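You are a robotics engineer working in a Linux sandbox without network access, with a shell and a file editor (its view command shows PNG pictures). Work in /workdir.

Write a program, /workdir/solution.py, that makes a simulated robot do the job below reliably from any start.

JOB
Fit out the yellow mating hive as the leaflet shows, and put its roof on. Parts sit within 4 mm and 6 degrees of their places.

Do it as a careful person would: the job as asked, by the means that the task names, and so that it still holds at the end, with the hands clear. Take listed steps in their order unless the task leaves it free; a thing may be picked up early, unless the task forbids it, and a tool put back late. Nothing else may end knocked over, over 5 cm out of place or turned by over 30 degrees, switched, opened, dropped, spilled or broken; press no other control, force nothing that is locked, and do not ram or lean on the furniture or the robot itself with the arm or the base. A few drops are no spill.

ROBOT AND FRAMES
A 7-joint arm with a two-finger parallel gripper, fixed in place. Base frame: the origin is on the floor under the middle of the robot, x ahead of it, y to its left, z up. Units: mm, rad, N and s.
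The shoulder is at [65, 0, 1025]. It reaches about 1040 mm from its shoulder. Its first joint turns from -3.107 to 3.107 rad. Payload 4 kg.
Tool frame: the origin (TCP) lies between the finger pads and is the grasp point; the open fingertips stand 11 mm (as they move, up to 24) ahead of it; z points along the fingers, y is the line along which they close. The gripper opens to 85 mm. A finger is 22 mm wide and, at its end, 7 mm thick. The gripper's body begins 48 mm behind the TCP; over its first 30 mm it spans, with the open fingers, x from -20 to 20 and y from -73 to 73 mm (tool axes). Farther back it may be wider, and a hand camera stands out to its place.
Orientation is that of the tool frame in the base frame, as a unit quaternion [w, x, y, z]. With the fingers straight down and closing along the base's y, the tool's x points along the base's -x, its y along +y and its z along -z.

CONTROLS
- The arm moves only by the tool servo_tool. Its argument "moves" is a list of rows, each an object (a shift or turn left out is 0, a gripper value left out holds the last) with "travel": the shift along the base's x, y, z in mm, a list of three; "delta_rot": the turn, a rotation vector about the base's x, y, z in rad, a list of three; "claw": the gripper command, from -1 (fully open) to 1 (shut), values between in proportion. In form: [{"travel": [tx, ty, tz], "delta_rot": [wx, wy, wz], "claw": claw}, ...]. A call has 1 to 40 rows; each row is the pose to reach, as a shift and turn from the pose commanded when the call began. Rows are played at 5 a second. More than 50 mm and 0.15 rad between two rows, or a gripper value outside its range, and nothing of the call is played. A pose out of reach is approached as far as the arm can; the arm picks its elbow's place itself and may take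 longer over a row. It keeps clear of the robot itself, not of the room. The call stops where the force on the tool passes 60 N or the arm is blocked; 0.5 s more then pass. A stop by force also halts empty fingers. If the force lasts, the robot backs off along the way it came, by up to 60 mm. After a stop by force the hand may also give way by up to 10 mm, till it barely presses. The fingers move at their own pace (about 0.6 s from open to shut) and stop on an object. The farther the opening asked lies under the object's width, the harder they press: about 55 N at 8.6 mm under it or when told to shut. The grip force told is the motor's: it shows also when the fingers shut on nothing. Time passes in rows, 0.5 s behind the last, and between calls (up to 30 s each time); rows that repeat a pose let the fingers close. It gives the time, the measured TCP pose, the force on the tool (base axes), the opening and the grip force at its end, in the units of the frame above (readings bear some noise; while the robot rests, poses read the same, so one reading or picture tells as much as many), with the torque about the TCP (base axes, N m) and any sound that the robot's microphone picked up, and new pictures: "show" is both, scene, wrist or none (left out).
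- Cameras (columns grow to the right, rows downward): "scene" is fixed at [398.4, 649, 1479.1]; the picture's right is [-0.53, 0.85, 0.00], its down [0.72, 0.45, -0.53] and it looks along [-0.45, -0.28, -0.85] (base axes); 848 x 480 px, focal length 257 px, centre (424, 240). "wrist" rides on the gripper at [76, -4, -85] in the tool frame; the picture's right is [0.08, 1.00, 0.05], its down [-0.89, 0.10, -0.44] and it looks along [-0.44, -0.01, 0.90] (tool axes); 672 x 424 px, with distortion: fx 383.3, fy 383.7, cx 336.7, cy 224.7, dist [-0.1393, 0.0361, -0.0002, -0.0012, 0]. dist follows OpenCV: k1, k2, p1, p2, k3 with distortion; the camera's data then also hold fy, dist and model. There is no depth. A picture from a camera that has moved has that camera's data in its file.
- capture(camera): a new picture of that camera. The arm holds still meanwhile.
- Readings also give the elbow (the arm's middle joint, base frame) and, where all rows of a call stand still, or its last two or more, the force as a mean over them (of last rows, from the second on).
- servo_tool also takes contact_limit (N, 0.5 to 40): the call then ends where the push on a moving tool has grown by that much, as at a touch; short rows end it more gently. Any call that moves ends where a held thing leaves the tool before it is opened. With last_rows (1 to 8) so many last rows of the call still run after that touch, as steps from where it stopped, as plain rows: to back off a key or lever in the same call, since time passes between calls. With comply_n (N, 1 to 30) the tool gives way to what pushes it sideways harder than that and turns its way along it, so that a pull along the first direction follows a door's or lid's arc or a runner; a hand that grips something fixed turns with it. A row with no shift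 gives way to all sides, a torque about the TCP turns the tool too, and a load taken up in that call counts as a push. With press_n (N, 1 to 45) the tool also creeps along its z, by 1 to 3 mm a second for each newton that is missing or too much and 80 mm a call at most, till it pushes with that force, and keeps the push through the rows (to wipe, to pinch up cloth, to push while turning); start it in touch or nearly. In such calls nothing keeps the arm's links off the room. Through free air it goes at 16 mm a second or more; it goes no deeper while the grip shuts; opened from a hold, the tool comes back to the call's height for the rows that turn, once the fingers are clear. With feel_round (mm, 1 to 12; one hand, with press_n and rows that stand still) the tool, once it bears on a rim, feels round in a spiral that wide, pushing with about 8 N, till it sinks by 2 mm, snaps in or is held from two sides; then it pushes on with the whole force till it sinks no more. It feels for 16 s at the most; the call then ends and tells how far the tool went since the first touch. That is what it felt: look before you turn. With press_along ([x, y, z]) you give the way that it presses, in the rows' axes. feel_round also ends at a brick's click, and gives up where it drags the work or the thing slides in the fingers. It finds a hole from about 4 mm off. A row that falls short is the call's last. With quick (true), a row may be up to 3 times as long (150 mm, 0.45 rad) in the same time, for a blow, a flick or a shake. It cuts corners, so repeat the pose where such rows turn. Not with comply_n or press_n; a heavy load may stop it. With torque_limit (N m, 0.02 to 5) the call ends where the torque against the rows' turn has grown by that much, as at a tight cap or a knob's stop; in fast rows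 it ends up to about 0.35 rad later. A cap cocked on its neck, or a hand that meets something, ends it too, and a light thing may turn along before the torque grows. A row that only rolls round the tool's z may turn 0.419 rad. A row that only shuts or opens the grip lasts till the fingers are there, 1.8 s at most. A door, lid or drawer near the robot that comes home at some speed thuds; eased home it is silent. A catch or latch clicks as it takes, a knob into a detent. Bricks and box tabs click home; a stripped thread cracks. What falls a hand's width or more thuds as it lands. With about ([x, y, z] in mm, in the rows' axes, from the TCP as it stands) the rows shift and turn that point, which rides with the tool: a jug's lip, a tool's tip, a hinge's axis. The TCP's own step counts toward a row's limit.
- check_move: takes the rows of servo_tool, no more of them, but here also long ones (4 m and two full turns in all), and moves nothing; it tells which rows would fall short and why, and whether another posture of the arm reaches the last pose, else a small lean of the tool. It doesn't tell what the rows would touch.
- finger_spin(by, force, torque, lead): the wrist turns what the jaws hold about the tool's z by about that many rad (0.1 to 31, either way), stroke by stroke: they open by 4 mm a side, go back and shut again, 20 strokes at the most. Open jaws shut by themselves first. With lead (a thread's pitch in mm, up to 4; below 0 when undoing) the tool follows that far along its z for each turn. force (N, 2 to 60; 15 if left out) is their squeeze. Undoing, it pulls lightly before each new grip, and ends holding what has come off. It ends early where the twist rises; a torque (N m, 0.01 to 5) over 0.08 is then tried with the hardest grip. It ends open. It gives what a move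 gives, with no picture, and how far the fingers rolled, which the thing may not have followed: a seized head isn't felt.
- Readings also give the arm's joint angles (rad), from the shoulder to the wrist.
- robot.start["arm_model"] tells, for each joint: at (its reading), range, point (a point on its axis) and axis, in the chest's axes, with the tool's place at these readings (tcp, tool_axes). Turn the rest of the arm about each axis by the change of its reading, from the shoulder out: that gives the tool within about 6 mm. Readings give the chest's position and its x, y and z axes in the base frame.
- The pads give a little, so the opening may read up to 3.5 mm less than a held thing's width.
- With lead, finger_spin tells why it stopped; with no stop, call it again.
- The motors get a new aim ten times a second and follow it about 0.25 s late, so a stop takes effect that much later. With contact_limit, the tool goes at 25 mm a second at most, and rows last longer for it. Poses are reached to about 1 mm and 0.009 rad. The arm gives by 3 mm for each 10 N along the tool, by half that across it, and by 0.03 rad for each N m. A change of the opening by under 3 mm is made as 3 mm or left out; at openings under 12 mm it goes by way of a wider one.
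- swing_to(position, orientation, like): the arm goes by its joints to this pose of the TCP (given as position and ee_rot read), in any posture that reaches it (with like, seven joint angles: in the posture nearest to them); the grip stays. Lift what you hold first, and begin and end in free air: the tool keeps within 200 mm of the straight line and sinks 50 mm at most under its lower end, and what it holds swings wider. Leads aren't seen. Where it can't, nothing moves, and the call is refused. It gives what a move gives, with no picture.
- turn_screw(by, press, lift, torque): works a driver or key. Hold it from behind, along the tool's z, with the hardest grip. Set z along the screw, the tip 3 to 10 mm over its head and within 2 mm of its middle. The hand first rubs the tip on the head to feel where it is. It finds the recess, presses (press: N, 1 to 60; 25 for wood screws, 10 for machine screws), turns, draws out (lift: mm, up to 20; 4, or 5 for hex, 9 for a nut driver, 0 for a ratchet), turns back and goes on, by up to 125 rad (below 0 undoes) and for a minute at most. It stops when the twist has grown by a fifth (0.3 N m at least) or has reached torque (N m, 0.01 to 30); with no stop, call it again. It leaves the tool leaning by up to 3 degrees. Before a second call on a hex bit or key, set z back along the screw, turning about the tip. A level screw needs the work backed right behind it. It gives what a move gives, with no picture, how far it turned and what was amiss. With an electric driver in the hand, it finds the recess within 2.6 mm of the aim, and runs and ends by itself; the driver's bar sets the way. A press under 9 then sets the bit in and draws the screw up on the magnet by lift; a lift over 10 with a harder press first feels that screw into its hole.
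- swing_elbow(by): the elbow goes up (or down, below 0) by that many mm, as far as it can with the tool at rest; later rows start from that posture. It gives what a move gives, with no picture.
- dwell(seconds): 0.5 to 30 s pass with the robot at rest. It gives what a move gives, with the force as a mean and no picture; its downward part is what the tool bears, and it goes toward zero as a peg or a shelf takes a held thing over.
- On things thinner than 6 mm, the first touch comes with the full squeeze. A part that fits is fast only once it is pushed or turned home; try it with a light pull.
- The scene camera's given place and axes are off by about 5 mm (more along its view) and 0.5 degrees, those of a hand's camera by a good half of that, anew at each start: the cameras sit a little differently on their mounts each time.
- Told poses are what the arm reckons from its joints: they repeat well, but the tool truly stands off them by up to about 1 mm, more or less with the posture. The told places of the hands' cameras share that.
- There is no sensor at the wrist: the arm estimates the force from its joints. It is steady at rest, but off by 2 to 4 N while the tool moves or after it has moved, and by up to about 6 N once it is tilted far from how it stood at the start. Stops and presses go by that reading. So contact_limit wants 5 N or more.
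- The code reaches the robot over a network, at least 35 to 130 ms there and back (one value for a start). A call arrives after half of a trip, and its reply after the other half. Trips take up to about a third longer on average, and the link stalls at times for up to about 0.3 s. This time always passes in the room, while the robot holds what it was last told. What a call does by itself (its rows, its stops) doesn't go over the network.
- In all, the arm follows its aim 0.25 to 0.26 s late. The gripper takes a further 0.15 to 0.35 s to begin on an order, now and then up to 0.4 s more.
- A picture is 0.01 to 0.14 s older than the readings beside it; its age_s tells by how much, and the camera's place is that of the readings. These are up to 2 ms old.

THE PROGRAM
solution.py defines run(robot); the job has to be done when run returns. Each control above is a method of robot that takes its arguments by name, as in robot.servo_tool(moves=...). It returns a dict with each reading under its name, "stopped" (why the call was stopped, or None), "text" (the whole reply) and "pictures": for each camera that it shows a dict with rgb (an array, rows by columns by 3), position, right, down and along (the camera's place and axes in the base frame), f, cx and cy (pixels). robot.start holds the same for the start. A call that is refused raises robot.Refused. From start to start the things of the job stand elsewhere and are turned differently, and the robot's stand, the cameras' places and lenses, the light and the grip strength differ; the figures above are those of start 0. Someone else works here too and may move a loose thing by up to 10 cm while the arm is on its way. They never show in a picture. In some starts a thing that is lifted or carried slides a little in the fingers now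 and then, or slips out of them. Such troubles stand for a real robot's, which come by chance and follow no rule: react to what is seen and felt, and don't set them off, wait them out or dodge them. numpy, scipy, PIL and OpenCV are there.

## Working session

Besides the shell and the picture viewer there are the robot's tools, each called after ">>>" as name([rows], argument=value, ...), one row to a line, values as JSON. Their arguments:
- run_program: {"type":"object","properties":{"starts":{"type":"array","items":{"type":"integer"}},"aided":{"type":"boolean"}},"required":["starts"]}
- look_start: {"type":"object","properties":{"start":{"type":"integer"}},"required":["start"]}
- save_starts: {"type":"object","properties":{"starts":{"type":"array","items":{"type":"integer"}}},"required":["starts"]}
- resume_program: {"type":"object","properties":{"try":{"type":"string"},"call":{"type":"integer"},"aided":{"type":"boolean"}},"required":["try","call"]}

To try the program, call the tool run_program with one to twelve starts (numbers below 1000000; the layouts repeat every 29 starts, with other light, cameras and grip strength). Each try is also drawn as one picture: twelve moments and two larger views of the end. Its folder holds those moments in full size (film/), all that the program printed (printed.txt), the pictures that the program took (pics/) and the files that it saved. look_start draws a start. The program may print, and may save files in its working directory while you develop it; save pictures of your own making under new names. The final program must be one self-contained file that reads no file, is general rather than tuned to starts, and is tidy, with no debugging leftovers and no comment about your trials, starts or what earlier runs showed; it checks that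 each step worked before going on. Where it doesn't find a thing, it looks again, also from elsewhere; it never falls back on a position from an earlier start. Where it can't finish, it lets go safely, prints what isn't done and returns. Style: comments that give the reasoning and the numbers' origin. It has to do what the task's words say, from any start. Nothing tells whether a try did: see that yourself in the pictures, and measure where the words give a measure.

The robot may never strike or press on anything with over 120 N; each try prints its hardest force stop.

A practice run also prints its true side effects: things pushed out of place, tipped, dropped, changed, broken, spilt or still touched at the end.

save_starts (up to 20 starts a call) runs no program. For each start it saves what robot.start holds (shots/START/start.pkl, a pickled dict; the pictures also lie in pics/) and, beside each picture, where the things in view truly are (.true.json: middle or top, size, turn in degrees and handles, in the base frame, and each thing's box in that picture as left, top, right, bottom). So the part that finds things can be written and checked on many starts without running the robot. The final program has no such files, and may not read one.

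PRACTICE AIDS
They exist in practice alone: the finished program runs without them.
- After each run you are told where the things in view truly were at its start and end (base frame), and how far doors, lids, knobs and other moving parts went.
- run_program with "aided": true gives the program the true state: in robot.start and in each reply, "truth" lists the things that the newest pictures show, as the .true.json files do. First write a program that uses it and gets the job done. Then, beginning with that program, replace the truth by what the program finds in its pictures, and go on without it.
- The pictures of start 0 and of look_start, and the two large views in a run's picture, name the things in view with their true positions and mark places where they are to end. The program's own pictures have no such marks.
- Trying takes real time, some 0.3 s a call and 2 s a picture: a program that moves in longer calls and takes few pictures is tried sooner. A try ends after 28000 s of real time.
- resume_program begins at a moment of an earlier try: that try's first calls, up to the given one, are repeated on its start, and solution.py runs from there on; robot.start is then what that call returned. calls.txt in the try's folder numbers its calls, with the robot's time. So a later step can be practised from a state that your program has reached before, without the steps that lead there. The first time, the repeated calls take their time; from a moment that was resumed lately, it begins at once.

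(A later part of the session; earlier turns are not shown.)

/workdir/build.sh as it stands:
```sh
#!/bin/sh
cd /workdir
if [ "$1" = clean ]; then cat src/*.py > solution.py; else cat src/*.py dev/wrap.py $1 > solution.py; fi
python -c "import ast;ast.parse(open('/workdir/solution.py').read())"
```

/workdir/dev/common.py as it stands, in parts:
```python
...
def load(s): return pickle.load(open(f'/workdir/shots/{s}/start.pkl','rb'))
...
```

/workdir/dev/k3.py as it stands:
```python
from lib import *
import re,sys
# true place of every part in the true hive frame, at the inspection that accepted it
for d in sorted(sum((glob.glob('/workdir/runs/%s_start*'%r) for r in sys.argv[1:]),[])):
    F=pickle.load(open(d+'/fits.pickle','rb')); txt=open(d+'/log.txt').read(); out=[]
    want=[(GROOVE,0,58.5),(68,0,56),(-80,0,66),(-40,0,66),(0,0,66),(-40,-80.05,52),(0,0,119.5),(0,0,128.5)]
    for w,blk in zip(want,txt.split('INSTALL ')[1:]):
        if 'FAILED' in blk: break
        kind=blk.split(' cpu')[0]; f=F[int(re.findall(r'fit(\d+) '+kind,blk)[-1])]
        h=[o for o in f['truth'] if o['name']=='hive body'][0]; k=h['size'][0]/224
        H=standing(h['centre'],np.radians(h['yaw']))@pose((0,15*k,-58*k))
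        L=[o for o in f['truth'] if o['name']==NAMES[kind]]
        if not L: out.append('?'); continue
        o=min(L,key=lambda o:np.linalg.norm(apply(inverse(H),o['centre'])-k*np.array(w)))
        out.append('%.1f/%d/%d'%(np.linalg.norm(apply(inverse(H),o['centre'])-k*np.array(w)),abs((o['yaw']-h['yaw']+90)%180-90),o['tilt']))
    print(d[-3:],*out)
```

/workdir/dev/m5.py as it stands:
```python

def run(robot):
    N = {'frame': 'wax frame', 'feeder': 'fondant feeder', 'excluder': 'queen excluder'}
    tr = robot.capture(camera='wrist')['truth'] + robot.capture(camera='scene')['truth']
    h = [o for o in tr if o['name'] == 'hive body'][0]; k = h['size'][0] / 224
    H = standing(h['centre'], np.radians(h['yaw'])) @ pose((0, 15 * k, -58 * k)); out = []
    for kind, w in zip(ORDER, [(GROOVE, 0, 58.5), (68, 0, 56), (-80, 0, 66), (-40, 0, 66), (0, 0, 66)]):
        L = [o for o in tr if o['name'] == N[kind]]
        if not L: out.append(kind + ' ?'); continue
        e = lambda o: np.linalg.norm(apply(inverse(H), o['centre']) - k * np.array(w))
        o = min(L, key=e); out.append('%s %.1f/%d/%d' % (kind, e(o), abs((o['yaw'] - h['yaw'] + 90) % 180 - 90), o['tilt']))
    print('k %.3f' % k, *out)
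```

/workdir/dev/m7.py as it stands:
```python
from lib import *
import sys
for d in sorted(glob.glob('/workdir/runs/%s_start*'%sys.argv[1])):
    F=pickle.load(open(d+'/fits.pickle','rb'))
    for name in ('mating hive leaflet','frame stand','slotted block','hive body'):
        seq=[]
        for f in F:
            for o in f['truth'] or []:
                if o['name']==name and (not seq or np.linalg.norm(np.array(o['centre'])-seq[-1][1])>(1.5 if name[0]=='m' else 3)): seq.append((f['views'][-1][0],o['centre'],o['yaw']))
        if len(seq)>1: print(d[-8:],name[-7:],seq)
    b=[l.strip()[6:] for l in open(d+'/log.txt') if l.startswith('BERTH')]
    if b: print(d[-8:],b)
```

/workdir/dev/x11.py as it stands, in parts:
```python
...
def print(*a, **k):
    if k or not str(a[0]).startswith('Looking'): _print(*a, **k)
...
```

>>> run_program(starts=[164,106,166,167,170,172,186,175], aided=true)

```text
start 164: the program ran to its end; ended at 746 s after 324 calls; force stops 0; side effects: none; picture: runs/071_start164/film.png
truly, at the start (base frame, mm): hive body middle [538.0, 95.0, 794.0], turned -88.0 degrees; wax frame middle [453.0, 381.0, 802.0], turned 88.0 degrees; wax frame middle [451.0, 329.0, 802.0], turned 88.0 degrees; wax frame middle [449.0, 276.0, 802.0], turned 88.0 degrees; queen excluder middle [477.0, 541.0, 791.0], turned -78.0 degrees; entrance slide middle [608.0, 307.0, 742.0], turned -161.0 degrees; fondant feeder middle [500.0, -348.0, 783.0], turned 19.0 degrees; crown board middle [424.0, -120.0, 748.0], turned -69.0 degrees; hive roof middle [698.0, -182.0, 764.0], turned -125.0 degrees; frame stand middle [451.0, 329.0, 788.0], turned -92.0 degrees
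truly, at the end (base frame, mm): hive body middle [538.0, 95.0, 794.0], turned -88.0 degrees; entrance slide middle [474.0, 130.0, 788.0], turned -88.0 degrees; hive roof middle [553.0, 96.0, 861.0], turned -88.0 degrees; mating hive leaflet middle [781.0, 215.0, 866.0], turned -95.0 degrees; frame stand middle [451.0, 329.0, 788.0], turned -92.0 degrees
The hive is fitted out and has its roof on.

start 106: the program ran to its end; ended at 787 s after 346 calls; force stops 0; side effects: none; picture: runs/071_start106/film.png
truly, at the start (base frame, mm): hive body middle [538.0, 95.0, 794.0], turned -88.0 degrees; wax frame middle [452.0, 381.0, 802.0], turned 88.0 degrees; wax frame middle [451.0, 329.0, 802.0], turned 88.0 degrees; wax frame middle [449.0, 276.0, 802.0], turned 88.0 degrees; queen excluder middle [476.0, 541.0, 791.0], turned -78.0 degrees; entrance slide middle [608.0, 307.0, 742.0], turned -161.0 degrees; fondant feeder middle [500.0, -348.0, 783.0], turned 19.0 degrees; crown board middle [424.0, -120.0, 748.0], turned -69.0 degrees; hive roof middle [698.0, -181.0, 764.0], turned -125.0 degrees; mating hive leaflet middle [781.0, 216.0, 866.0], turned -95.0 degrees; frame stand middle [451.0, 329.0, 788.0], turned -92.0 degrees
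truly, at the end (base frame, mm): hive body middle [538.0, 95.0, 794.0], turned -88.0 degrees; entrance slide middle [474.0, 132.0, 788.0], turned -88.0 degrees; hive roof middle [553.0, 95.0, 861.0], turned -88.0 degrees; frame stand middle [451.0, 329.0, 788.0], turned -92.0 degrees; mating hive leaflet middle [781.0, 216.0, 866.0], turned -95.0 degrees
Looking again, as the roof does not show where it was expected.
The hive is fitted out and has its roof on.

start 166: the program ran to its end; ended at 759 s after 328 calls; force stops 0; side effects: none; picture: runs/071_start166/film.png
truly, at the start (base frame, mm): hive body middle [406.0, 349.0, 792.0], turned -122.0 degrees; wax frame middle [171.0, 618.0, 800.0], turned 109.0 degrees; wax frame middle [189.0, 566.0, 800.0], turned 109.0 degrees; wax frame middle [207.0, 515.0, 800.0], turned 109.0 degrees; queen excluder middle [188.0, 777.0, 789.0], turned -45.0 degrees; entrance slide middle [140.0, 844.0, 739.0], turned -10.0 degrees; fondant feeder middle [598.0, -141.0, 781.0], turned 156.0 degrees; crown board middle [482.0, 82.0, 745.0], turned 127.0 degrees; hive roof middle [672.0, 178.0, 761.0], turned -68.0 degrees
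truly, at the end (base frame, mm): hive body middle [406.0, 350.0, 792.0], turned -122.0 degrees; entrance slide middle [371.0, 417.0, 786.0], turned -122.0 degrees; hive roof middle [418.0, 342.0, 862.0], turned 58.0 degrees; frame stand middle [189.0, 566.0, 786.0], turned -71.0 degrees; mating hive leaflet middle [537.0, 628.0, 876.0], turned -54.0 degrees
The hive is fitted out and has its roof on.

start 167: the program ran to its end; ended at 682 s after 314 calls; force stops 0; side effects: none; picture: runs/071_start167/film.png
truly, at the start (base frame, mm): hive body middle [462.0, 326.0, 795.0], turned 4.0 degrees; wax frame middle [161.0, 403.0, 802.0], turned 133.0 degrees; wax frame middle [196.0, 365.0, 802.0], turned 133.0 degrees; wax frame middle [232.0, 327.0, 802.0], turned 133.0 degrees; queen excluder middle [230.0, 579.0, 791.0], turned -76.0 degrees; entrance slide middle [311.0, 476.0, 743.0], turned 135.0 degrees; fondant feeder middle [715.0, -197.0, 783.0], turned -36.0 degrees; crown board middle [491.0, -45.0, 749.0], turned -50.0 degrees; hive roof middle [659.0, 50.0, 765.0], turned -51.0 degrees
truly, at the end (base frame, mm): hive body middle [464.0, 327.0, 795.0], turned 5.0 degrees; entrance slide middle [430.0, 261.0, 789.0], turned 5.0 degrees; hive roof middle [462.0, 341.0, 862.0], turned 5.0 degrees; mating hive leaflet middle [707.0, 468.0, 868.0], turned -55.0 degrees; frame stand middle [196.0, 365.0, 789.0], turned -47.0 degrees
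The hive is fitted out and has its roof on.

start 170: the program ran to its end; ended at 706 s after 334 calls; force stops 0; side effects: none; picture: runs/071_start170/film.png
truly, at the start (base frame, mm): hive body middle [433.0, 297.0, 787.0], turned -32.0 degrees; wax frame middle [190.0, 451.0, 795.0], turned 127.0 degrees; wax frame middle [221.0, 409.0, 795.0], turned 127.0 degrees; wax frame middle [253.0, 367.0, 795.0], turned 127.0 degrees; queen excluder middle [206.0, 674.0, 784.0], turned -26.0 degrees; entrance slide middle [317.0, 546.0, 735.0], turned -125.0 degrees; fondant feeder middle [737.0, -155.0, 776.0], turned -58.0 degrees; crown board middle [544.0, 46.0, 741.0], turned -44.0 degrees; hive roof middle [760.0, 68.0, 757.0], turned -45.0 degrees
truly, at the end (base frame, mm): hive body middle [432.0, 298.0, 787.0], turned -32.0 degrees; entrance slide middle [366.0, 265.0, 781.0], turned -32.0 degrees; hive roof middle [441.0, 310.0, 854.0], turned 147.0 degrees; frame stand middle [221.0, 409.0, 781.0], turned -53.0 degrees; mating hive leaflet middle [628.0, 475.0, 872.0], turned -45.0 degrees
Looking again, as the crown board does not show where it was expected.
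The hive is fitted out and has its roof on.

start 172: the program ran to its end; ended at 735 s after 318 calls; force stops 0; side effects: none; picture: runs/071_start172/film.png
truly, at the start (base frame, mm): hive body middle [493.0, 331.0, 792.0], turned -51.0 degrees; wax frame middle [188.0, 423.0, 800.0], turned 109.0 degrees; wax frame middle [206.0, 372.0, 800.0], turned 109.0 degrees; wax frame middle [224.0, 320.0, 800.0], turned 109.0 degrees; queen excluder middle [255.0, 616.0, 789.0], turned -62.0 degrees; entrance slide middle [339.0, 462.0, 738.0], turned -118.0 degrees; fondant feeder middle [619.0, -127.0, 780.0], turned 173.0 degrees; crown board middle [484.0, 18.0, 744.0], turned -57.0 degrees; hive roof middle [667.0, 130.0, 761.0], turned -43.0 degrees; frame stand middle [206.0, 372.0, 786.0], turned -71.0 degrees; slotted block middle [218.0, 597.0, 748.0], turned -62.0 degrees; mating hive leaflet middle [671.0, 489.0, 867.0], turned -60.0 degrees
truly, at the end (base frame, mm): hive body middle [493.0, 331.0, 792.0], turned -51.0 degrees; entrance slide middle [417.0, 321.0, 786.0], turned -51.0 degrees; hive roof middle [504.0, 340.0, 862.0], turned -52.0 degrees; mating hive leaflet middle [671.0, 489.0, 867.0], turned -60.0 degrees; frame stand middle [206.0, 372.0, 786.0], turned -71.0 degrees
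The hive is fitted out and has its roof on.

start 186: the program ran to its end; ended at 665 s after 311 calls; force stops 0; side effects: none; picture: runs/071_start186/film.png
truly, at the start (base frame, mm): hive body middle [536.0, 490.0, 803.0], turned 132.0 degrees; wax frame middle [243.0, 507.0, 810.0], turned 126.0 degrees; wax frame middle [274.0, 465.0, 810.0], turned 126.0 degrees; wax frame middle [305.0, 422.0, 810.0], turned 126.0 degrees; queen excluder middle [242.0, 644.0, 799.0], turned -59.0 degrees; entrance slide middle [174.0, 711.0, 751.0], turned -56.0 degrees; fondant feeder middle [680.0, -66.0, 791.0], turned 6.0 degrees; crown board middle [553.0, 129.0, 756.0], turned -45.0 degrees; hive roof middle [778.0, 199.0, 773.0], turned -142.0 degrees; frame stand middle [274.0, 465.0, 797.0], turned -54.0 degrees
truly, at the end (base frame, mm): hive body middle [536.0, 489.0, 803.0], turned 132.0 degrees; entrance slide middle [608.0, 504.0, 797.0], turned 132.0 degrees; hive roof middle [525.0, 479.0, 870.0], turned -48.0 degrees; frame stand middle [274.0, 465.0, 797.0], turned -54.0 degrees; mating hive leaflet middle [793.0, 587.0, 888.0], turned -51.0 degrees; slotted block middle [217.0, 630.0, 761.0], turned -59.0 degrees
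The hive is fitted out and has its roof on.

start 175: the program ran to its end; ended at 1110 s after 463 calls; force stops 0; side effects: none; picture: runs/071_start175/film.png
truly, at the start (base frame, mm): hive body middle [510.0, 257.0, 796.0], turned 123.0 degrees; wax frame middle [291.0, 443.0, 804.0], turned 119.0 degrees; wax frame middle [318.0, 395.0, 804.0], turned 119.0 degrees; wax frame middle [345.0, 347.0, 804.0], turned 119.0 degrees; queen excluder middle [365.0, 574.0, 792.0], turned -88.0 degrees; entrance slide middle [182.0, 485.0, 741.0], turned -157.0 degrees; fondant feeder middle [835.0, -249.0, 784.0], turned 155.0 degrees; crown board middle [589.0, -74.0, 747.0], turned -59.0 degrees; hive roof middle [780.0, 34.0, 764.0], turned 20.0 degrees
truly, at the end (base frame, mm): hive body middle [510.0, 257.0, 796.0], turned 123.0 degrees; entrance slide middle [587.0, 260.0, 789.0], turned 123.0 degrees; hive roof middle [496.0, 249.0, 866.0], turned 123.0 degrees; frame stand middle [318.0, 395.0, 790.0], turned -61.0 degrees; mating hive leaflet middle [753.0, 445.0, 879.0], turned -62.0 degrees; slotted block middle [322.0, 572.0, 752.0], turned -88.0 degrees
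Looking again, as the part has slipped out of the fingers.
Looking again, as the feeder does not show where it was expected.
Looking again, as the part has slipped out of the fingers.
Looking again, as the part has slipped out of the fingers.
The hive is fitted out and has its roof on.
```

```bash
cd /workdir && sh dev/lg.sh 071 && cd dev && export OMP_NUM_THREADS=1 && python k3.py 071; python m7.py 071
```

```text
== 106 |ex >h 0 |fe >h 0 |fr >h 5 |fr >h -1 |fr >h -1 |sl >b 0 >h -0 |cr >h 0 |ro >h !!fit63 roof r.take 0.84(323) 0.84(293) 0.12(251) ERR 76.6,28.5,0.2/0.8!! update(roof True 0.84 moved 96) >h -0 END real 817 cpu 115 calls 346
== 164 |ex >h 0 |fe >h -0 |fr >h 4 |fr >h -0 |fr >h -1 |sl >b -0 >h 0 |cr >h -0 |ro >h -0 END real 772 cpu 104 calls 324
== 166 |ex >h 1 |fe >h 0 |fr >h 5 |fr >h -0 |fr >h -0 |sl >b 1 >h -0 |cr >h -0 |ro >h -0 END real 801 cpu 105 calls 328
== 167 update(frame True 0.59 moved 862) |ex >h 1 |fe >h 0 |fr >h 5 |fr >h 0 |fr >h 0 |sl >b 0 >h hold(-1,0,-0|2) -0 |cr >h 0 |ro >h -1 END real 771 cpu 109 calls 314
== 170 |ex >h 7 |fe >h 0 |fr >h 4 |fr >h -2 |fr >h 41 -1 |sl >b 0 >h hold(1,-0,-3|0) -2 |cr >h !!fit59 crown board r.take 0.81(232) 0.65(218) 0.02(175) ERR 40.2,21.9,0.1/-0.5!! update(crown board True 0.81 moved 51) >h -0 |ro >h -0 END real 779 cpu 113 calls 334
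== 172 |ex >h 0 |fe >h -0 |fr >h 5 |fr >h -1 |fr >h -1 |sl >b 0 >h hold(2,-0,-1|-2) hold(-2,0,2|2) -0 |cr >h 0 |ro >h -0 END real 779 cpu 109 calls 318
== 175 |ex >h !!SLIP!! hunt0(.01 o8 T1 e2 T1) hunt1(.00 o0 T1 e2 T1) hunt2(.05 o164 T1 e2 T1) hunt3(.02 o0 T1 e2 T1) >h 0 |fe >h !!fit11 feeder r.take 0.67(231) 0.72(255) 0.08(245) ERR 74.6,-64.5,1.0/-5.0!! update(feeder True 0.76 moved 99) >h 0 |fr >h !!SLIP!! hunt4(.04 o1 T0 e0 T0) >h 5 |fr >h 4 |fr >h -1 |sl >b 2 >h 0 |cr >h -0 |ro >h !!SLIP!! hunt5(.14 o2 T0 e0 T0) >h -1 END real 1236 cpu 265 calls 463
== 186 |ex >h 0 |fe >h -0 |fr >h 4 |fr >h -1 |fr >h -1 |sl >b 0 >h(98+44) 1 |cr >h -0 |ro >h 0 END real 737 cpu 106 calls 311
106 0.6/0/1 0.6/0/0 0.9/0/0 1.4/0/0 0.9/0/0 1.2/0/3 0.9/0/0 0.9/0/0
164 1.0/0/0 0.7/0/0 1.7/0/0 0.9/0/0 0.9/0/0 1.2/0/3 0.6/0/0 0.9/0/0
166 0.5/0/1 0.5/1/0 1.6/0/0 0.6/0/0 0.6/0/0 1.8/0/3 1.1/0/0 0.9/0/0
167 1.1/0/1 0.6/0/0 0.8/0/0 1.1/1/0 1.4/1/0 1.9/0/0 0.6/0/0 0.8/0/0
170 1.3/0/0 1.5/1/0 1.4/0/0 1.2/0/0 0.8/1/0 0.9/0/2 1.0/1/0 1.5/1/0
172 1.2/0/0 1.0/0/0 1.1/1/0 1.1/0/0 1.8/0/0 1.0/0/3 0.7/1/0 0.7/1/0
175 1.0/0/0 0.5/0/0 1.0/0/0 1.1/0/0 1.1/1/0 1.8/0/2 0.5/0/0 1.5/0/0
186 1.6/0/0 1.7/0/0 2.1/0/0 2.0/0/0 0.8/0/0 1.9/0/2 1.7/0/0 0.6/0/0
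```

```bash
cd /workdir && cp -r src dev/cache/src_072 && ./build.sh clean && cp solution.py dev/cache/final_072.py && md5sum solution.py && grep -cE "truth|open\(|imwrite|pickle|_patch" solution.py; tail -4 solution.py
```

```text
17f0f84f39e801303d5e4e7f21c7c960  solution.py
0
    try:
        job.stand_clear()
    except (Trouble, robot.Refused) as trouble:
        print(f'The hand could not be parked, as {trouble}.')
```

>>> run_program(starts=[165,168,169,171,173,174,176,177,178,179,180,181])

```text
start 165: the program ran to its end; ended at 842 s after 386 calls; force stops 0; side effects: none; picture: runs/072_start165/film.png
truly, at the start (base frame, mm): hive body middle [387.0, 422.0, 807.0], turned 132.0 degrees; wax frame middle [97.0, 467.0, 815.0], turned 139.0 degrees; wax frame middle [138.0, 431.0, 815.0], turned -39.0 degrees; wax frame middle [178.0, 395.0, 815.0], turned 139.0 degrees; queen excluder middle [64.0, 597.0, 803.0], turned -70.0 degrees; entrance slide middle [176.0, 647.0, 753.0], turned 157.0 degrees; fondant feeder middle [741.0, 152.0, 795.0], turned -90.0 degrees; crown board middle [523.0, 66.0, 759.0], turned -43.0 degrees; hive roof middle [632.0, 292.0, 776.0], turned -127.0 degrees
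truly, at the end (base frame, mm): hive body middle [387.0, 419.0, 807.0], turned 132.0 degrees; entrance slide middle [463.0, 434.0, 800.0], turned 132.0 degrees; hive roof middle [378.0, 409.0, 876.0], turned 132.0 degrees; frame stand middle [138.0, 431.0, 801.0], turned -41.0 degrees; mating hive leaflet middle [646.0, 598.0, 881.0], turned -43.0 degrees
Looking again, as the part has slipped out of the fingers.
Looking again, as the part has slipped out of the fingers.
The hive is fitted out and has its roof on.

start 168: the program ran to its end; ended at 879 s after 383 calls; force stops 0; side effects: none; picture: runs/072_start168/film.png
truly, at the start (base frame, mm): hive body middle [451.0, 441.0, 798.0], turned -21.0 degrees; wax frame middle [191.0, 574.0, 806.0], turned 123.0 degrees; wax frame middle [219.0, 531.0, 806.0], turned 123.0 degrees; wax frame middle [247.0, 489.0, 806.0], turned 123.0 degrees; queen excluder middle [125.0, 762.0, 795.0], turned -57.0 degrees; entrance slide middle [306.0, 731.0, 748.0], turned -61.0 degrees; fondant feeder middle [673.0, 23.0, 787.0], turned 60.0 degrees; crown board middle [503.0, 202.0, 753.0], turned -62.0 degrees; hive roof middle [726.0, 265.0, 769.0], turned -37.0 degrees; frame stand middle [219.0, 531.0, 793.0], turned -57.0 degrees; slotted block middle [92.0, 742.0, 758.0], turned -57.0 degrees
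truly, at the end (base frame, mm): hive body middle [451.0, 441.0, 798.0], turned -21.0 degrees; entrance slide middle [395.0, 397.0, 792.0], turned -21.0 degrees; hive roof middle [456.0, 454.0, 863.0], turned 159.0 degrees; frame stand middle [219.0, 531.0, 793.0], turned -57.0 degrees
Looking again, as the fingers shut to 0.0 mm on the crown board.
Looking again, as the part has slipped out of the fingers.
The hive is fitted out and has its roof on.

start 169: the program ran to its end; ended at 748 s after 339 calls; force stops 0; side effects: none; picture: runs/072_start169/film.png
truly, at the start (base frame, mm): hive body middle [422.0, 496.0, 785.0], turned 149.0 degrees; wax frame middle [77.0, 581.0, 792.0], turned 150.0 degrees; wax frame middle [122.0, 555.0, 792.0], turned 150.0 degrees; wax frame middle [167.0, 529.0, 792.0], turned 150.0 degrees; queen excluder middle [11.0, 658.0, 781.0], turned -32.0 degrees; entrance slide middle [272.0, 418.0, 733.0], turned 92.0 degrees; fondant feeder middle [592.0, 134.0, 773.0], turned -144.0 degrees; crown board middle [440.0, 265.0, 739.0], turned -51.0 degrees; hive roof middle [669.0, 364.0, 755.0], turned -63.0 degrees; frame stand middle [122.0, 555.0, 779.0], turned -30.0 degrees; slotted block middle [-11.0, 625.0, 743.0], turned -32.0 degrees
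truly, at the end (base frame, mm): hive body middle [422.0, 496.0, 785.0], turned 149.0 degrees; entrance slide middle [486.0, 530.0, 779.0], turned 149.0 degrees; hive roof middle [415.0, 485.0, 851.0], turned 149.0 degrees; mating hive leaflet middle [528.0, 744.0, 853.0], turned -39.0 degrees; frame stand middle [122.0, 555.0, 779.0], turned -30.0 degrees
The hive is fitted out and has its roof on.

start 171: the program ran to its end; ended at 760 s after 344 calls; force stops 0; side effects: none; picture: runs/072_start171/film.png
truly, at the start (base frame, mm): hive body middle [422.0, 356.0, 804.0], turned 45.0 degrees; wax frame middle [256.0, 560.0, 812.0], turned 131.0 degrees; wax frame middle [290.0, 521.0, 812.0], turned -48.0 degrees; wax frame middle [325.0, 481.0, 812.0], turned 131.0 degrees; queen excluder middle [326.0, 708.0, 801.0], turned -74.0 degrees; entrance slide middle [441.0, 671.0, 753.0], turned 174.0 degrees; fondant feeder middle [714.0, -80.0, 793.0], turned -10.0 degrees; crown board middle [545.0, 90.0, 758.0], turned 131.0 degrees; hive roof middle [704.0, 254.0, 774.0], turned -75.0 degrees
truly, at the end (base frame, mm): hive body middle [422.0, 357.0, 804.0], turned 44.0 degrees; entrance slide middle [439.0, 285.0, 798.0], turned 44.0 degrees; hive roof middle [412.0, 367.0, 872.0], turned 44.0 degrees; frame stand middle [290.0, 521.0, 799.0], turned -49.0 degrees
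The hive is fitted out and has its roof on.

start 173: the program ran to its end; ended at 746 s after 341 calls; force stops 0; side effects: none; picture: runs/072_start173/film.png
truly, at the start (base frame, mm): hive body middle [571.0, 349.0, 791.0], turned -62.0 degrees; wax frame middle [244.0, 386.0, 799.0], turned 127.0 degrees; wax frame middle [277.0, 343.0, 799.0], turned 127.0 degrees; wax frame middle [310.0, 300.0, 799.0], turned 127.0 degrees; queen excluder middle [199.0, 606.0, 787.0], turned -49.0 degrees; entrance slide middle [330.0, 612.0, 737.0], turned 159.0 degrees; fondant feeder middle [669.0, -222.0, 779.0], turned 152.0 degrees; crown board middle [507.0, 25.0, 743.0], turned -59.0 degrees; hive roof middle [750.0, 58.0, 760.0], turned 169.0 degrees
truly, at the end (base frame, mm): hive body middle [572.0, 351.0, 791.0], turned -62.0 degrees; entrance slide middle [496.0, 355.0, 785.0], turned -62.0 degrees; hive roof middle [585.0, 357.0, 860.0], turned 118.0 degrees; frame stand middle [277.0, 343.0, 785.0], turned -53.0 degrees; mating hive leaflet middle [773.0, 470.0, 871.0], turned -55.0 degrees
Looking again, as the part has slipped out of the fingers.
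The hive is fitted out and has its roof on.

start 174: the program ran to its end; ended at 916 s after 414 calls; force stops 0; side effects: none; picture: runs/072_start174/film.png
truly, at the start (base frame, mm): hive body middle [354.0, 497.0, 800.0], turned -60.0 degrees; wax frame middle [110.0, 611.0, 808.0], turned 155.0 degrees; wax frame middle [158.0, 589.0, 808.0], turned 155.0 degrees; wax frame middle [206.0, 567.0, 808.0], turned 155.0 degrees; queen excluder middle [137.0, 821.0, 796.0], turned -35.0 degrees; entrance slide middle [-56.0, 611.0, 747.0], turned 52.0 degrees; fondant feeder middle [688.0, 114.0, 788.0], turned -15.0 degrees; crown board middle [518.0, 184.0, 753.0], turned 140.0 degrees; hive roof middle [609.0, 362.0, 769.0], turned -38.0 degrees
truly, at the end (base frame, mm): hive body middle [354.0, 497.0, 800.0], turned -60.0 degrees; entrance slide middle [280.0, 498.0, 794.0], turned -60.0 degrees; hive roof middle [367.0, 503.0, 868.0], turned -59.0 degrees; frame stand middle [158.0, 589.0, 794.0], turned -25.0 degrees; mating hive leaflet middle [599.0, 673.0, 867.0], turned -52.0 degrees
Looking again, as the arm fell short of its aim.
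The hive is fitted out and has its roof on.

start 176: the program ran to its end; ended at 716 s after 330 calls; force stops 0; side effects: none; picture: runs/072_start176/film.png
truly, at the start (base frame, mm): hive body middle [300.0, 349.0, 798.0], turned 40.0 degrees; wax frame middle [135.0, 539.0, 805.0], turned 126.0 degrees; wax frame middle [166.0, 495.0, 805.0], turned 126.0 degrees; wax frame middle [198.0, 452.0, 805.0], turned 126.0 degrees; queen excluder middle [116.0, 743.0, 794.0], turned -57.0 degrees; entrance slide middle [-32.0, 576.0, 744.0], turned -131.0 degrees; fondant feeder middle [640.0, -11.0, 786.0], turned -145.0 degrees; crown board middle [495.0, 151.0, 750.0], turned -72.0 degrees; hive roof middle [680.0, 297.0, 767.0], turned 139.0 degrees; frame stand middle [166.0, 495.0, 792.0], turned -54.0 degrees; mating hive leaflet middle [452.0, 625.0, 872.0], turned -33.0 degrees
truly, at the end (base frame, mm): hive body middle [300.0, 349.0, 798.0], turned 40.0 degrees; entrance slide middle [312.0, 274.0, 792.0], turned 40.0 degrees; hive roof middle [290.0, 360.0, 866.0], turned -139.0 degrees; mating hive leaflet middle [452.0, 625.0, 872.0], turned -33.0 degrees; frame stand middle [166.0, 495.0, 792.0], turned -54.0 degrees
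The hive is fitted out and has its roof on.

start 177: the program ran to its end; ended at 707 s after 322 calls; force stops 0; side effects: none; picture: runs/072_start177/film.png
truly, at the start (base frame, mm): hive body middle [400.0, 400.0, 788.0], turned 38.0 degrees; wax frame middle [142.0, 567.0, 796.0], turned 128.0 degrees; wax frame middle [176.0, 524.0, 796.0], turned 128.0 degrees; wax frame middle [209.0, 482.0, 796.0], turned 128.0 degrees; queen excluder middle [90.0, 645.0, 785.0], turned -53.0 degrees; entrance slide middle [43.0, 717.0, 735.0], turned -43.0 degrees; fondant feeder middle [771.0, -6.0, 777.0], turned 42.0 degrees; crown board middle [502.0, 94.0, 741.0], turned 125.0 degrees; hive roof middle [741.0, 298.0, 758.0], turned 38.0 degrees
truly, at the end (base frame, mm): hive body middle [400.0, 400.0, 788.0], turned 38.0 degrees; entrance slide middle [410.0, 325.0, 782.0], turned 39.0 degrees; hive roof middle [391.0, 411.0, 857.0], turned 39.0 degrees; mating hive leaflet middle [535.0, 689.0, 864.0], turned -36.0 degrees; frame stand middle [176.0, 524.0, 782.0], turned -52.0 degrees
The hive is fitted out and has its roof on.

start 178: the program ran to its end; ended at 756 s after 334 calls; force stops 0; side effects: none; picture: runs/072_start178/film.png
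truly, at the start (base frame, mm): hive body middle [592.0, 181.0, 793.0], turned -11.0 degrees; wax frame middle [426.0, 473.0, 801.0], turned 91.0 degrees; wax frame middle [427.0, 421.0, 801.0], turned 91.0 degrees; wax frame middle [428.0, 370.0, 801.0], turned 91.0 degrees; queen excluder middle [497.0, 615.0, 790.0], turned -63.0 degrees; entrance slide middle [614.0, 461.0, 742.0], turned -12.0 degrees; fondant feeder middle [540.0, -251.0, 782.0], turned 9.0 degrees; crown board middle [525.0, -79.0, 748.0], turned -80.0 degrees; hive roof middle [750.0, -119.0, 764.0], turned -57.0 degrees
truly, at the end (base frame, mm): hive body middle [591.0, 182.0, 793.0], turned -11.0 degrees; entrance slide middle [542.0, 128.0, 788.0], turned -11.0 degrees; hive roof middle [594.0, 196.0, 860.0], turned 169.0 degrees; mating hive leaflet middle [843.0, 315.0, 871.0], turned -72.0 degrees
The hive is fitted out and has its roof on.

start 179: the program ran to its end; ended at 984 s after 422 calls; force stops 0; side effects: none; picture: runs/072_start179/film.png
truly, at the start (base frame, mm): hive body middle [438.0, 539.0, 795.0], turned 24.0 degrees; wax frame middle [100.0, 585.0, 803.0], turned 139.0 degrees; wax frame middle [141.0, 549.0, 803.0], turned 139.0 degrees; wax frame middle [182.0, 513.0, 803.0], turned 139.0 degrees; queen excluder middle [57.0, 722.0, 791.0], turned -48.0 degrees; entrance slide middle [275.0, 602.0, 741.0], turned -86.0 degrees; fondant feeder middle [724.0, 16.0, 783.0], turned 111.0 degrees; crown board middle [496.0, 202.0, 747.0], turned -41.0 degrees; hive roof middle [747.0, 246.0, 764.0], turned -41.0 degrees
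truly, at the end (base frame, mm): hive body middle [437.0, 539.0, 795.0], turned 24.0 degrees; entrance slide middle [428.0, 464.0, 788.0], turned 24.0 degrees; hive roof middle [431.0, 554.0, 864.0], turned 24.0 degrees; mating hive leaflet middle [635.0, 707.0, 878.0], turned -42.0 degrees
Looking again, as the part has slipped out of the fingers.
Looking again, as the crown board does not show where it was expected.
The hive is fitted out and has its roof on.

start 180: the program ran to its end; ended at 797 s after 359 calls; force stops 0; side effects: none; picture: runs/072_start180/film.png
truly, at the start (base frame, mm): hive body middle [372.0, 601.0, 804.0], turned 118.0 degrees; wax frame middle [154.0, 552.0, 811.0], turned 115.0 degrees; wax frame middle [176.0, 504.0, 811.0], turned 115.0 degrees; wax frame middle [198.0, 456.0, 811.0], turned 115.0 degrees; queen excluder middle [98.0, 813.0, 800.0], turned -42.0 degrees; entrance slide middle [262.0, 752.0, 751.0], turned -122.0 degrees; fondant feeder middle [605.0, 74.0, 792.0], turned 180.0 degrees; crown board middle [445.0, 204.0, 757.0], turned -50.0 degrees; hive roof middle [568.0, 415.0, 773.0], turned -135.0 degrees; frame stand middle [176.0, 504.0, 798.0], turned -65.0 degrees
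truly, at the end (base frame, mm): hive body middle [372.0, 601.0, 804.0], turned 118.0 degrees; entrance slide middle [447.0, 598.0, 797.0], turned 118.0 degrees; hive roof middle [360.0, 594.0, 872.0], turned 118.0 degrees; frame stand middle [176.0, 504.0, 798.0], turned -65.0 degrees; mating hive leaflet middle [637.0, 689.0, 885.0], turned -47.0 degrees; slotted block middle [71.0, 781.0, 761.0], turned -42.0 degrees
The hive is fitted out and has its roof on.

start 181: the program ran to its end; ended at 722 s after 333 calls; force stops 0; side effects: none; picture: runs/072_start181/film.png
truly, at the start (base frame, mm): hive body middle [519.0, 289.0, 795.0], turned 162.0 degrees; wax frame middle [294.0, 546.0, 802.0], turned 118.0 degrees; wax frame middle [319.0, 499.0, 802.0], turned 118.0 degrees; wax frame middle [344.0, 452.0, 802.0], turned 118.0 degrees; queen excluder middle [253.0, 630.0, 791.0], turned -54.0 degrees; entrance slide middle [171.0, 667.0, 742.0], turned 101.0 degrees; fondant feeder middle [641.0, -163.0, 783.0], turned -148.0 degrees; crown board middle [499.0, 33.0, 748.0], turned -67.0 degrees; hive roof middle [801.0, 65.0, 764.0], turned -1.0 degrees
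truly, at the end (base frame, mm): hive body middle [519.0, 288.0, 795.0], turned 161.0 degrees; entrance slide middle [576.0, 336.0, 789.0], turned 161.0 degrees; hive roof middle [515.0, 275.0, 862.0], turned 161.0 degrees; frame stand middle [319.0, 499.0, 789.0], turned -62.0 degrees; mating hive leaflet middle [729.0, 501.0, 870.0], turned -58.0 degrees; slotted block middle [220.0, 607.0, 752.0], turned -54.0 degrees
The hive is fitted out and has its roof on.
```

```bash
cd /workdir && cat > dev/m8.py <<'P'
import numpy as np,cv2,json,glob,pickle
D={165:((387,419,807,132),(463,434,800,132),(378,409,876,132)),168:((451,441,798,-21),(395,397,792,-21),(456,454,863,159)),169:((422,496,785,149),(486,530,779,149),(415,485,851,149)),
171:((422,357,804,44),(439,285,798,44),(412,367,872,44)),173:((572,351,791,-62),(496,355,785,-62),(585,357,860,118)),174:((354,497,800,-60),(280,498,794,-60),(367,503,868,-59)),
176:((300,349,798,40),(312,274,792,40),(290,360,866,-139)),177:((400,400,788,38),(410,325,782,39),(391,411,857,39)),178:((591,182,793,-11),(542,128,788,-11),(594,196,860,169)),
179:((437,539,795,24),(428,464,788,24),(431,554,864,24)),180:((372,601,804,118),(447,598,797,118),(360,594,872,118)),181:((519,288,795,161),(576,336,789,161),(515,275,862,161))}
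K={}
for d in glob.glob('runs/05[023]_start*'):
    F=pickle.load(open(d+'/fits.pickle','rb')); K[int(d.split('start')[1])%29]=[o for f in F for o in f['truth'] or [] if o['name']=='hive body'][0]['size'][0]/224
tiles=[]
for n,(h,sl,ro) in D.items():
    k=K[n%29]; a=np.radians(h[3]); R=np.array([[np.cos(a),-np.sin(a),0],[np.sin(a),np.cos(a),0],[0,0,1]])
    e=[np.linalg.norm((np.array(o[:3])-h[:3])@R-k*np.array(w)) for o,w in ((sl,(-40,-65.05,-6)),(ro,(0,15,70.5)))]
    u,v=np.meshgrid(np.linspace(-130,130,260),np.linspace(95,-105,200))
    P=(np.dstack([u,v+15,np.full_like(u,58)])*k)@R.T+h[:3]
    S=[]; d='runs/072_start%d/'%n
    caps=[0]+[int(l.split()[0]) for l in open(d+'calls.txt') if 'capture' in l]
    for call,f in zip(caps,sorted(glob.glob(d+'pics/*_wrist.json'))):
        c=json.load(open(f)); C=(P-c['position'])@np.array([c['right'],c['down'],c['along']]).T
        if C[...,2].min()<30: continue
        p=C[...,:2]/C[...,2:]; r2=(p**2).sum(-1,keepdims=True); mid=np.linalg.norm(p[100,130]-(0,-0.13)); p=p*(1+c['dist'][0]*r2+c['dist'][1]*r2**2)*(c['f'],c['fy'])+(c['cx'],c['cy'])
        if mid>0.45: continue
        im=cv2.remap(cv2.imread(f[:-4]+'png'),p.astype('f4'),None,cv2.INTER_CUBIC)
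        H=cv2.cvtColor(im,cv2.COLOR_BGR2HSV); green=((H[...,0]>45)&(H[...,0]<110)&(H[...,1]>60)&(H[...,2]>35))
        S.append((call,im,green[42:150,133:180].mean(),green[25:167,25:233].mean(),mid))
    op=[s for s in S if s[2]>0.02 and s[3]<0.1 and s[2]>2.5*s[3]]
    bd=min([s for s in S if s[0]>op[-1][0] and s[3]<0.003][-3:],key=lambda s:s[4])
    print(n,'slide %.1f roof %.1f'%tuple(e),'call',op[-1][0])
    for s in (op[-1],bd):
        im=s[1].copy(); cv2.putText(im,'%d #%d'%(n,s[0]),(3,14),0,0.5,(255,255,255),2); cv2.putText(im,'%d #%d'%(n,s[0]),(3,14),0,0.5,(255,0,0),1); tiles.append(im)
cv2.imwrite('v/a.png',np.vstack([np.hstack(tiles[i:i+6]) for i in range(0,24,6)]))
P
python dev/m8.py
```

```text
165 slide 2.6 roof 2.1 call 306
168 slide 1.2 roof 0.2 call 307
169 slide 1.0 roof 1.2 call 267
171 slide 1.8 roof 1.0 call 277
173 slide 1.6 roof 0.9 call 275
174 slide 1.1 roof 1.4 call 345
176 slide 1.9 roof 0.9 call 263
177 slide 2.1 roof 0.6 call 257
178 slide 1.3 roof 0.7 call 267
179 slide 1.5 roof 1.6 call 345
180 slide 2.3 roof 0.9 call 289
181 slide 1.8 roof 0.9 call 260
```

View /workdir/v/a.png

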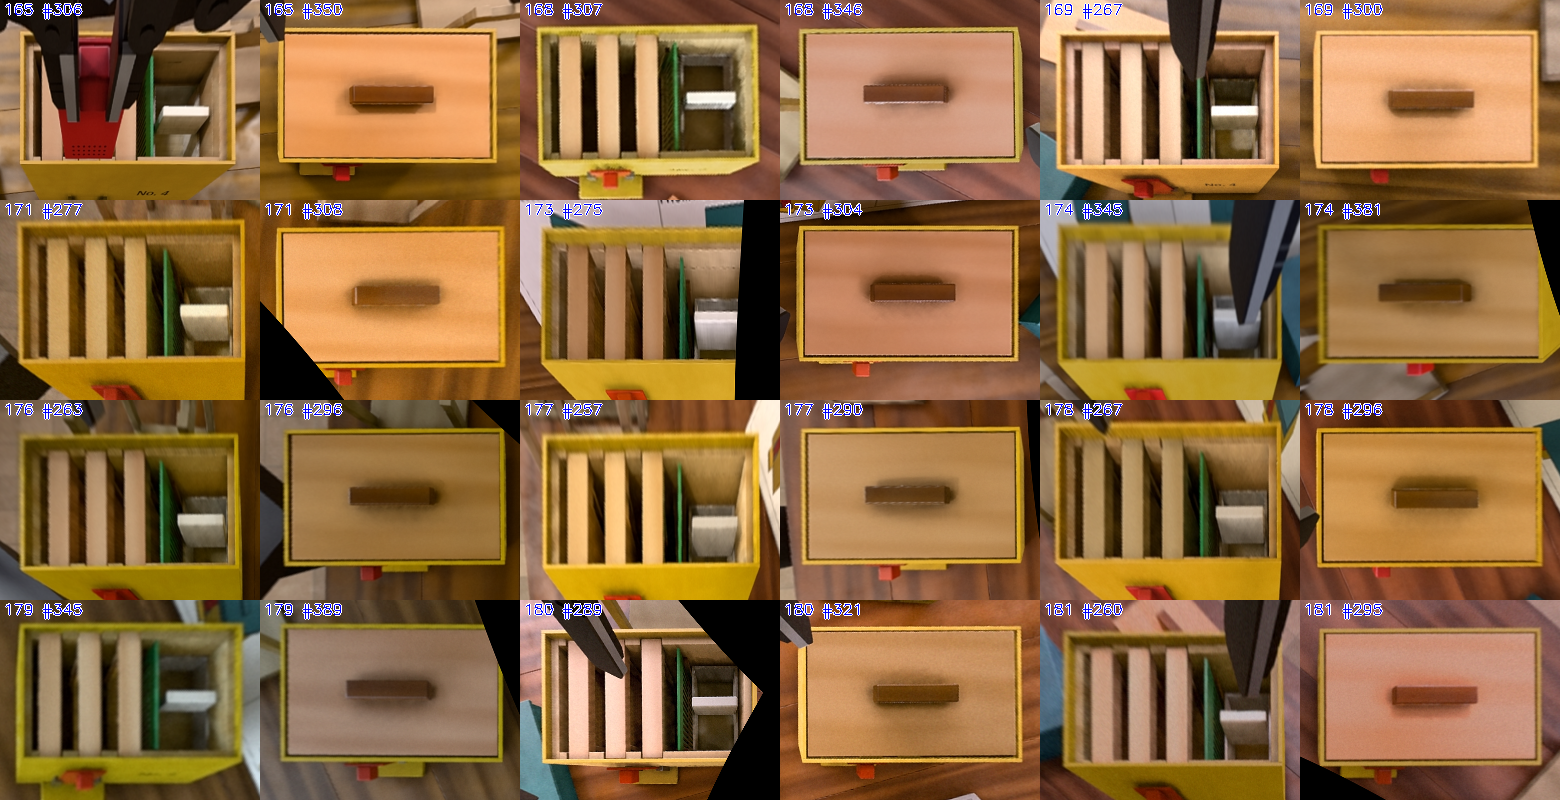

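```bash
cd /workdir && cat src/*.py dev/m5.py > solution.py
```

```text
(no output)
```

>>> resume_program(try="072_start165", call=318, aided=true)

```text
start 165: the program ran to its end; ended at 711 s after 2 calls; force stops 0; side effects: none; picture: runs/073_start165/film.png
truly, at the start (base frame, mm): hive body middle [387.0, 422.0, 807.0], turned 132.0 degrees; wax frame middle [97.0, 467.0, 815.0], turned 139.0 degrees; wax frame middle [138.0, 431.0, 815.0], turned -39.0 degrees; wax frame middle [178.0, 395.0, 815.0], turned 139.0 degrees; queen excluder middle [64.0, 597.0, 803.0], turned -70.0 degrees; entrance slide middle [176.0, 647.0, 753.0], turned 157.0 degrees; fondant feeder middle [741.0, 152.0, 795.0], turned -90.0 degrees; crown board middle [523.0, 66.0, 759.0], turned -43.0 degrees; hive roof middle [632.0, 292.0, 776.0], turned -127.0 degrees
truly, at the end (base frame, mm): hive body middle [387.0, 419.0, 807.0], turned 132.0 degrees; wax frame middle [376.0, 409.0, 814.0], turned 132.0 degrees; wax frame middle [403.0, 380.0, 814.0], turned -48.0 degrees; wax frame middle [429.0, 350.0, 814.0], turned 132.0 degrees; queen excluder middle [358.0, 431.0, 807.0], turned 132.0 degrees; entrance slide middle [463.0, 434.0, 800.0], turned 132.0 degrees; fondant feeder middle [331.0, 461.0, 805.0], turned 132.0 degrees; crown board middle [523.0, 66.0, 759.0], turned -43.0 degrees; hive roof middle [632.0, 292.0, 776.0], turned -127.0 degrees; mating hive leaflet middle [646.0, 598.0, 881.0], turned -43.0 degrees; frame stand middle [138.0, 431.0, 801.0], turned -41.0 degrees
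k 0.987 excluder 1.5/0/0 feeder 2.0/0/0 frame 1.0/0/0 frame 1.1/0/0 frame 0.9/0/0
```

>>> resume_program(try="072_start168", call=307, aided=true)

```text
start 168: the program ran to its end; ended at 728 s after 2 calls; force stops 0; side effects: none; picture: runs/074_start168/film.png
truly, at the start (base frame, mm): hive body middle [451.0, 441.0, 798.0], turned -21.0 degrees; wax frame middle [191.0, 574.0, 806.0], turned 123.0 degrees; wax frame middle [219.0, 531.0, 806.0], turned 123.0 degrees; wax frame middle [247.0, 489.0, 806.0], turned 123.0 degrees; queen excluder middle [125.0, 762.0, 795.0], turned -57.0 degrees; entrance slide middle [306.0, 731.0, 748.0], turned -61.0 degrees; fondant feeder middle [673.0, 23.0, 787.0], turned 60.0 degrees; crown board middle [503.0, 202.0, 753.0], turned -62.0 degrees; hive roof middle [726.0, 265.0, 769.0], turned -37.0 degrees; frame stand middle [219.0, 531.0, 793.0], turned -57.0 degrees; slotted block middle [92.0, 742.0, 758.0], turned -57.0 degrees
truly, at the end (base frame, mm): hive body middle [451.0, 441.0, 798.0], turned -21.0 degrees; wax frame middle [455.0, 454.0, 805.0], turned -21.0 degrees; wax frame middle [420.0, 468.0, 805.0], turned -21.0 degrees; wax frame middle [386.0, 479.0, 805.0], turned 159.0 degrees; queen excluder middle [480.0, 445.0, 799.0], turned -21.0 degrees; entrance slide middle [395.0, 397.0, 792.0], turned -21.0 degrees; fondant feeder middle [514.0, 432.0, 796.0], turned 159.0 degrees; crown board middle [451.0, 244.0, 753.0], turned -63.0 degrees; hive roof middle [726.0, 265.0, 769.0], turned -37.0 degrees; frame stand middle [219.0, 531.0, 793.0], turned -57.0 degrees
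k 0.924 excluder 0.6/0/1 feeder 0.9/0/0 frame 1.8/0/0 frame 1.7/0/0 frame 1.0/0/0
```

>>> resume_program(try="072_start169", call=267, aided=true)

```text
start 169: the program ran to its end; ended at 606 s after 2 calls; force stops 0; side effects: none; picture: runs/075_start169/film.png
truly, at the start (base frame, mm): hive body middle [422.0, 496.0, 785.0], turned 149.0 degrees; wax frame middle [77.0, 581.0, 792.0], turned 150.0 degrees; wax frame middle [122.0, 555.0, 792.0], turned 150.0 degrees; wax frame middle [167.0, 529.0, 792.0], turned 150.0 degrees; queen excluder middle [11.0, 658.0, 781.0], turned -32.0 degrees; entrance slide middle [272.0, 418.0, 733.0], turned 92.0 degrees; fondant feeder middle [592.0, 134.0, 773.0], turned -144.0 degrees; crown board middle [440.0, 265.0, 739.0], turned -51.0 degrees; hive roof middle [669.0, 364.0, 755.0], turned -63.0 degrees; frame stand middle [122.0, 555.0, 779.0], turned -30.0 degrees; slotted block middle [-11.0, 625.0, 743.0], turned -32.0 degrees
truly, at the end (base frame, mm): hive body middle [422.0, 496.0, 785.0], turned 149.0 degrees; wax frame middle [414.0, 484.0, 792.0], turned 149.0 degrees; wax frame middle [447.0, 464.0, 792.0], turned 149.0 degrees; wax frame middle [479.0, 444.0, 792.0], turned 149.0 degrees; queen excluder middle [391.0, 497.0, 785.0], turned -31.0 degrees; entrance slide middle [486.0, 530.0, 779.0], turned 149.0 degrees; fondant feeder middle [360.0, 518.0, 783.0], turned 149.0 degrees; crown board middle [440.0, 265.0, 739.0], turned -51.0 degrees; hive roof middle [669.0, 364.0, 755.0], turned -63.0 degrees; mating hive leaflet middle [528.0, 744.0, 853.0], turned -39.0 degrees; frame stand middle [122.0, 555.0, 779.0], turned -30.0 degrees
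k 0.942 excluder 1.3/0/1 feeder 1.1/0/0 frame 1.2/0/0 frame 0.7/0/0 frame 0.9/0/0
```

>>> resume_program(try="072_start171", call=277, aided=true)

```text
start 171: the program ran to its end; ended at 632 s after 2 calls; force stops 0; side effects: none; picture: runs/076_start171/film.png
truly, at the start (base frame, mm): hive body middle [422.0, 356.0, 804.0], turned 45.0 degrees; wax frame middle [256.0, 560.0, 812.0], turned 131.0 degrees; wax frame middle [290.0, 521.0, 812.0], turned -48.0 degrees; wax frame middle [325.0, 481.0, 812.0], turned 131.0 degrees; queen excluder middle [326.0, 708.0, 801.0], turned -74.0 degrees; entrance slide middle [441.0, 671.0, 753.0], turned 174.0 degrees; fondant feeder middle [714.0, -80.0, 793.0], turned -10.0 degrees; crown board middle [545.0, 90.0, 758.0], turned 131.0 degrees; hive roof middle [704.0, 254.0, 774.0], turned -75.0 degrees
truly, at the end (base frame, mm): hive body middle [422.0, 357.0, 804.0], turned 44.0 degrees; wax frame middle [412.0, 367.0, 812.0], turned -136.0 degrees; wax frame middle [384.0, 340.0, 812.0], turned 44.0 degrees; wax frame middle [357.0, 313.0, 812.0], turned -136.0 degrees; queen excluder middle [431.0, 386.0, 805.0], turned -136.0 degrees; entrance slide middle [439.0, 285.0, 798.0], turned 44.0 degrees; fondant feeder middle [458.0, 412.0, 803.0], turned 44.0 degrees; crown board middle [545.0, 90.0, 758.0], turned 131.0 degrees; hive roof middle [704.0, 254.0, 774.0], turned -75.0 degrees; frame stand middle [290.0, 521.0, 799.0], turned -49.0 degrees; mating hive leaflet middle [790.0, 579.0, 881.0], turned -52.0 degrees
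k 0.951 excluder 0.6/0/1 feeder 1.1/0/0 frame 1.5/0/0 frame 1.2/0/0 frame 0.5/0/0
```

>>> resume_program(try="072_start173", call=275, aided=true)

```text
start 173: the program ran to its end; ended at 619 s after 2 calls; force stops 0; side effects: none; picture: runs/077_start173/film.png
truly, at the start (base frame, mm): hive body middle [571.0, 349.0, 791.0], turned -62.0 degrees; wax frame middle [244.0, 386.0, 799.0], turned 127.0 degrees; wax frame middle [277.0, 343.0, 799.0], turned 127.0 degrees; wax frame middle [310.0, 300.0, 799.0], turned 127.0 degrees; queen excluder middle [199.0, 606.0, 787.0], turned -49.0 degrees; entrance slide middle [330.0, 612.0, 737.0], turned 159.0 degrees; fondant feeder middle [669.0, -222.0, 779.0], turned 152.0 degrees; crown board middle [507.0, 25.0, 743.0], turned -59.0 degrees; hive roof middle [750.0, 58.0, 760.0], turned 169.0 degrees
truly, at the end (base frame, mm): hive body middle [572.0, 351.0, 791.0], turned -62.0 degrees; wax frame middle [584.0, 357.0, 798.0], turned 118.0 degrees; wax frame middle [566.0, 393.0, 798.0], turned 118.0 degrees; wax frame middle [548.0, 428.0, 798.0], turned 118.0 degrees; queen excluder middle [597.0, 333.0, 791.0], turned -62.0 degrees; entrance slide middle [496.0, 355.0, 785.0], turned -62.0 degrees; fondant feeder middle [616.0, 298.0, 789.0], turned -62.0 degrees; crown board middle [507.0, 25.0, 743.0], turned -59.0 degrees; hive roof middle [750.0, 58.0, 760.0], turned 169.0 degrees; frame stand middle [277.0, 343.0, 785.0], turned -53.0 degrees; slotted block middle [167.0, 579.0, 748.0], turned -49.0 degrees; mating hive leaflet middle [773.0, 470.0, 871.0], turned -55.0 degrees
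k 0.978 excluder 1.2/0/1 feeder 1.2/0/0 frame 1.4/0/0 frame 1.2/0/0 frame 1.5/0/0
```

>>> resume_program(try="072_start174", call=345, aided=true)

```text
start 174: the program ran to its end; ended at 777 s after 2 calls; force stops 0; side effects: none; picture: runs/078_start174/film.png
truly, at the start (base frame, mm): hive body middle [354.0, 497.0, 800.0], turned -60.0 degrees; wax frame middle [110.0, 611.0, 808.0], turned 155.0 degrees; wax frame middle [158.0, 589.0, 808.0], turned 155.0 degrees; wax frame middle [206.0, 567.0, 808.0], turned 155.0 degrees; queen excluder middle [137.0, 821.0, 796.0], turned -35.0 degrees; entrance slide middle [-56.0, 611.0, 747.0], turned 52.0 degrees; fondant feeder middle [688.0, 114.0, 788.0], turned -15.0 degrees; crown board middle [518.0, 184.0, 753.0], turned 140.0 degrees; hive roof middle [609.0, 362.0, 769.0], turned -38.0 degrees
truly, at the end (base frame, mm): hive body middle [354.0, 497.0, 800.0], turned -60.0 degrees; wax frame middle [366.0, 505.0, 807.0], turned 120.0 degrees; wax frame middle [347.0, 538.0, 807.0], turned 120.0 degrees; wax frame middle [328.0, 570.0, 807.0], turned 120.0 degrees; queen excluder middle [381.0, 482.0, 800.0], turned -60.0 degrees; entrance slide middle [280.0, 498.0, 794.0], turned -60.0 degrees; fondant feeder middle [400.0, 448.0, 798.0], turned -60.0 degrees; crown board middle [518.0, 184.0, 753.0], turned 140.0 degrees; hive roof middle [609.0, 362.0, 769.0], turned -38.0 degrees; frame stand middle [158.0, 589.0, 794.0], turned -25.0 degrees
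k 0.969 excluder 1.6/0/0 feeder 0.9/0/0 frame 1.6/0/0 frame 0.8/0/0 frame 1.2/0/0
```

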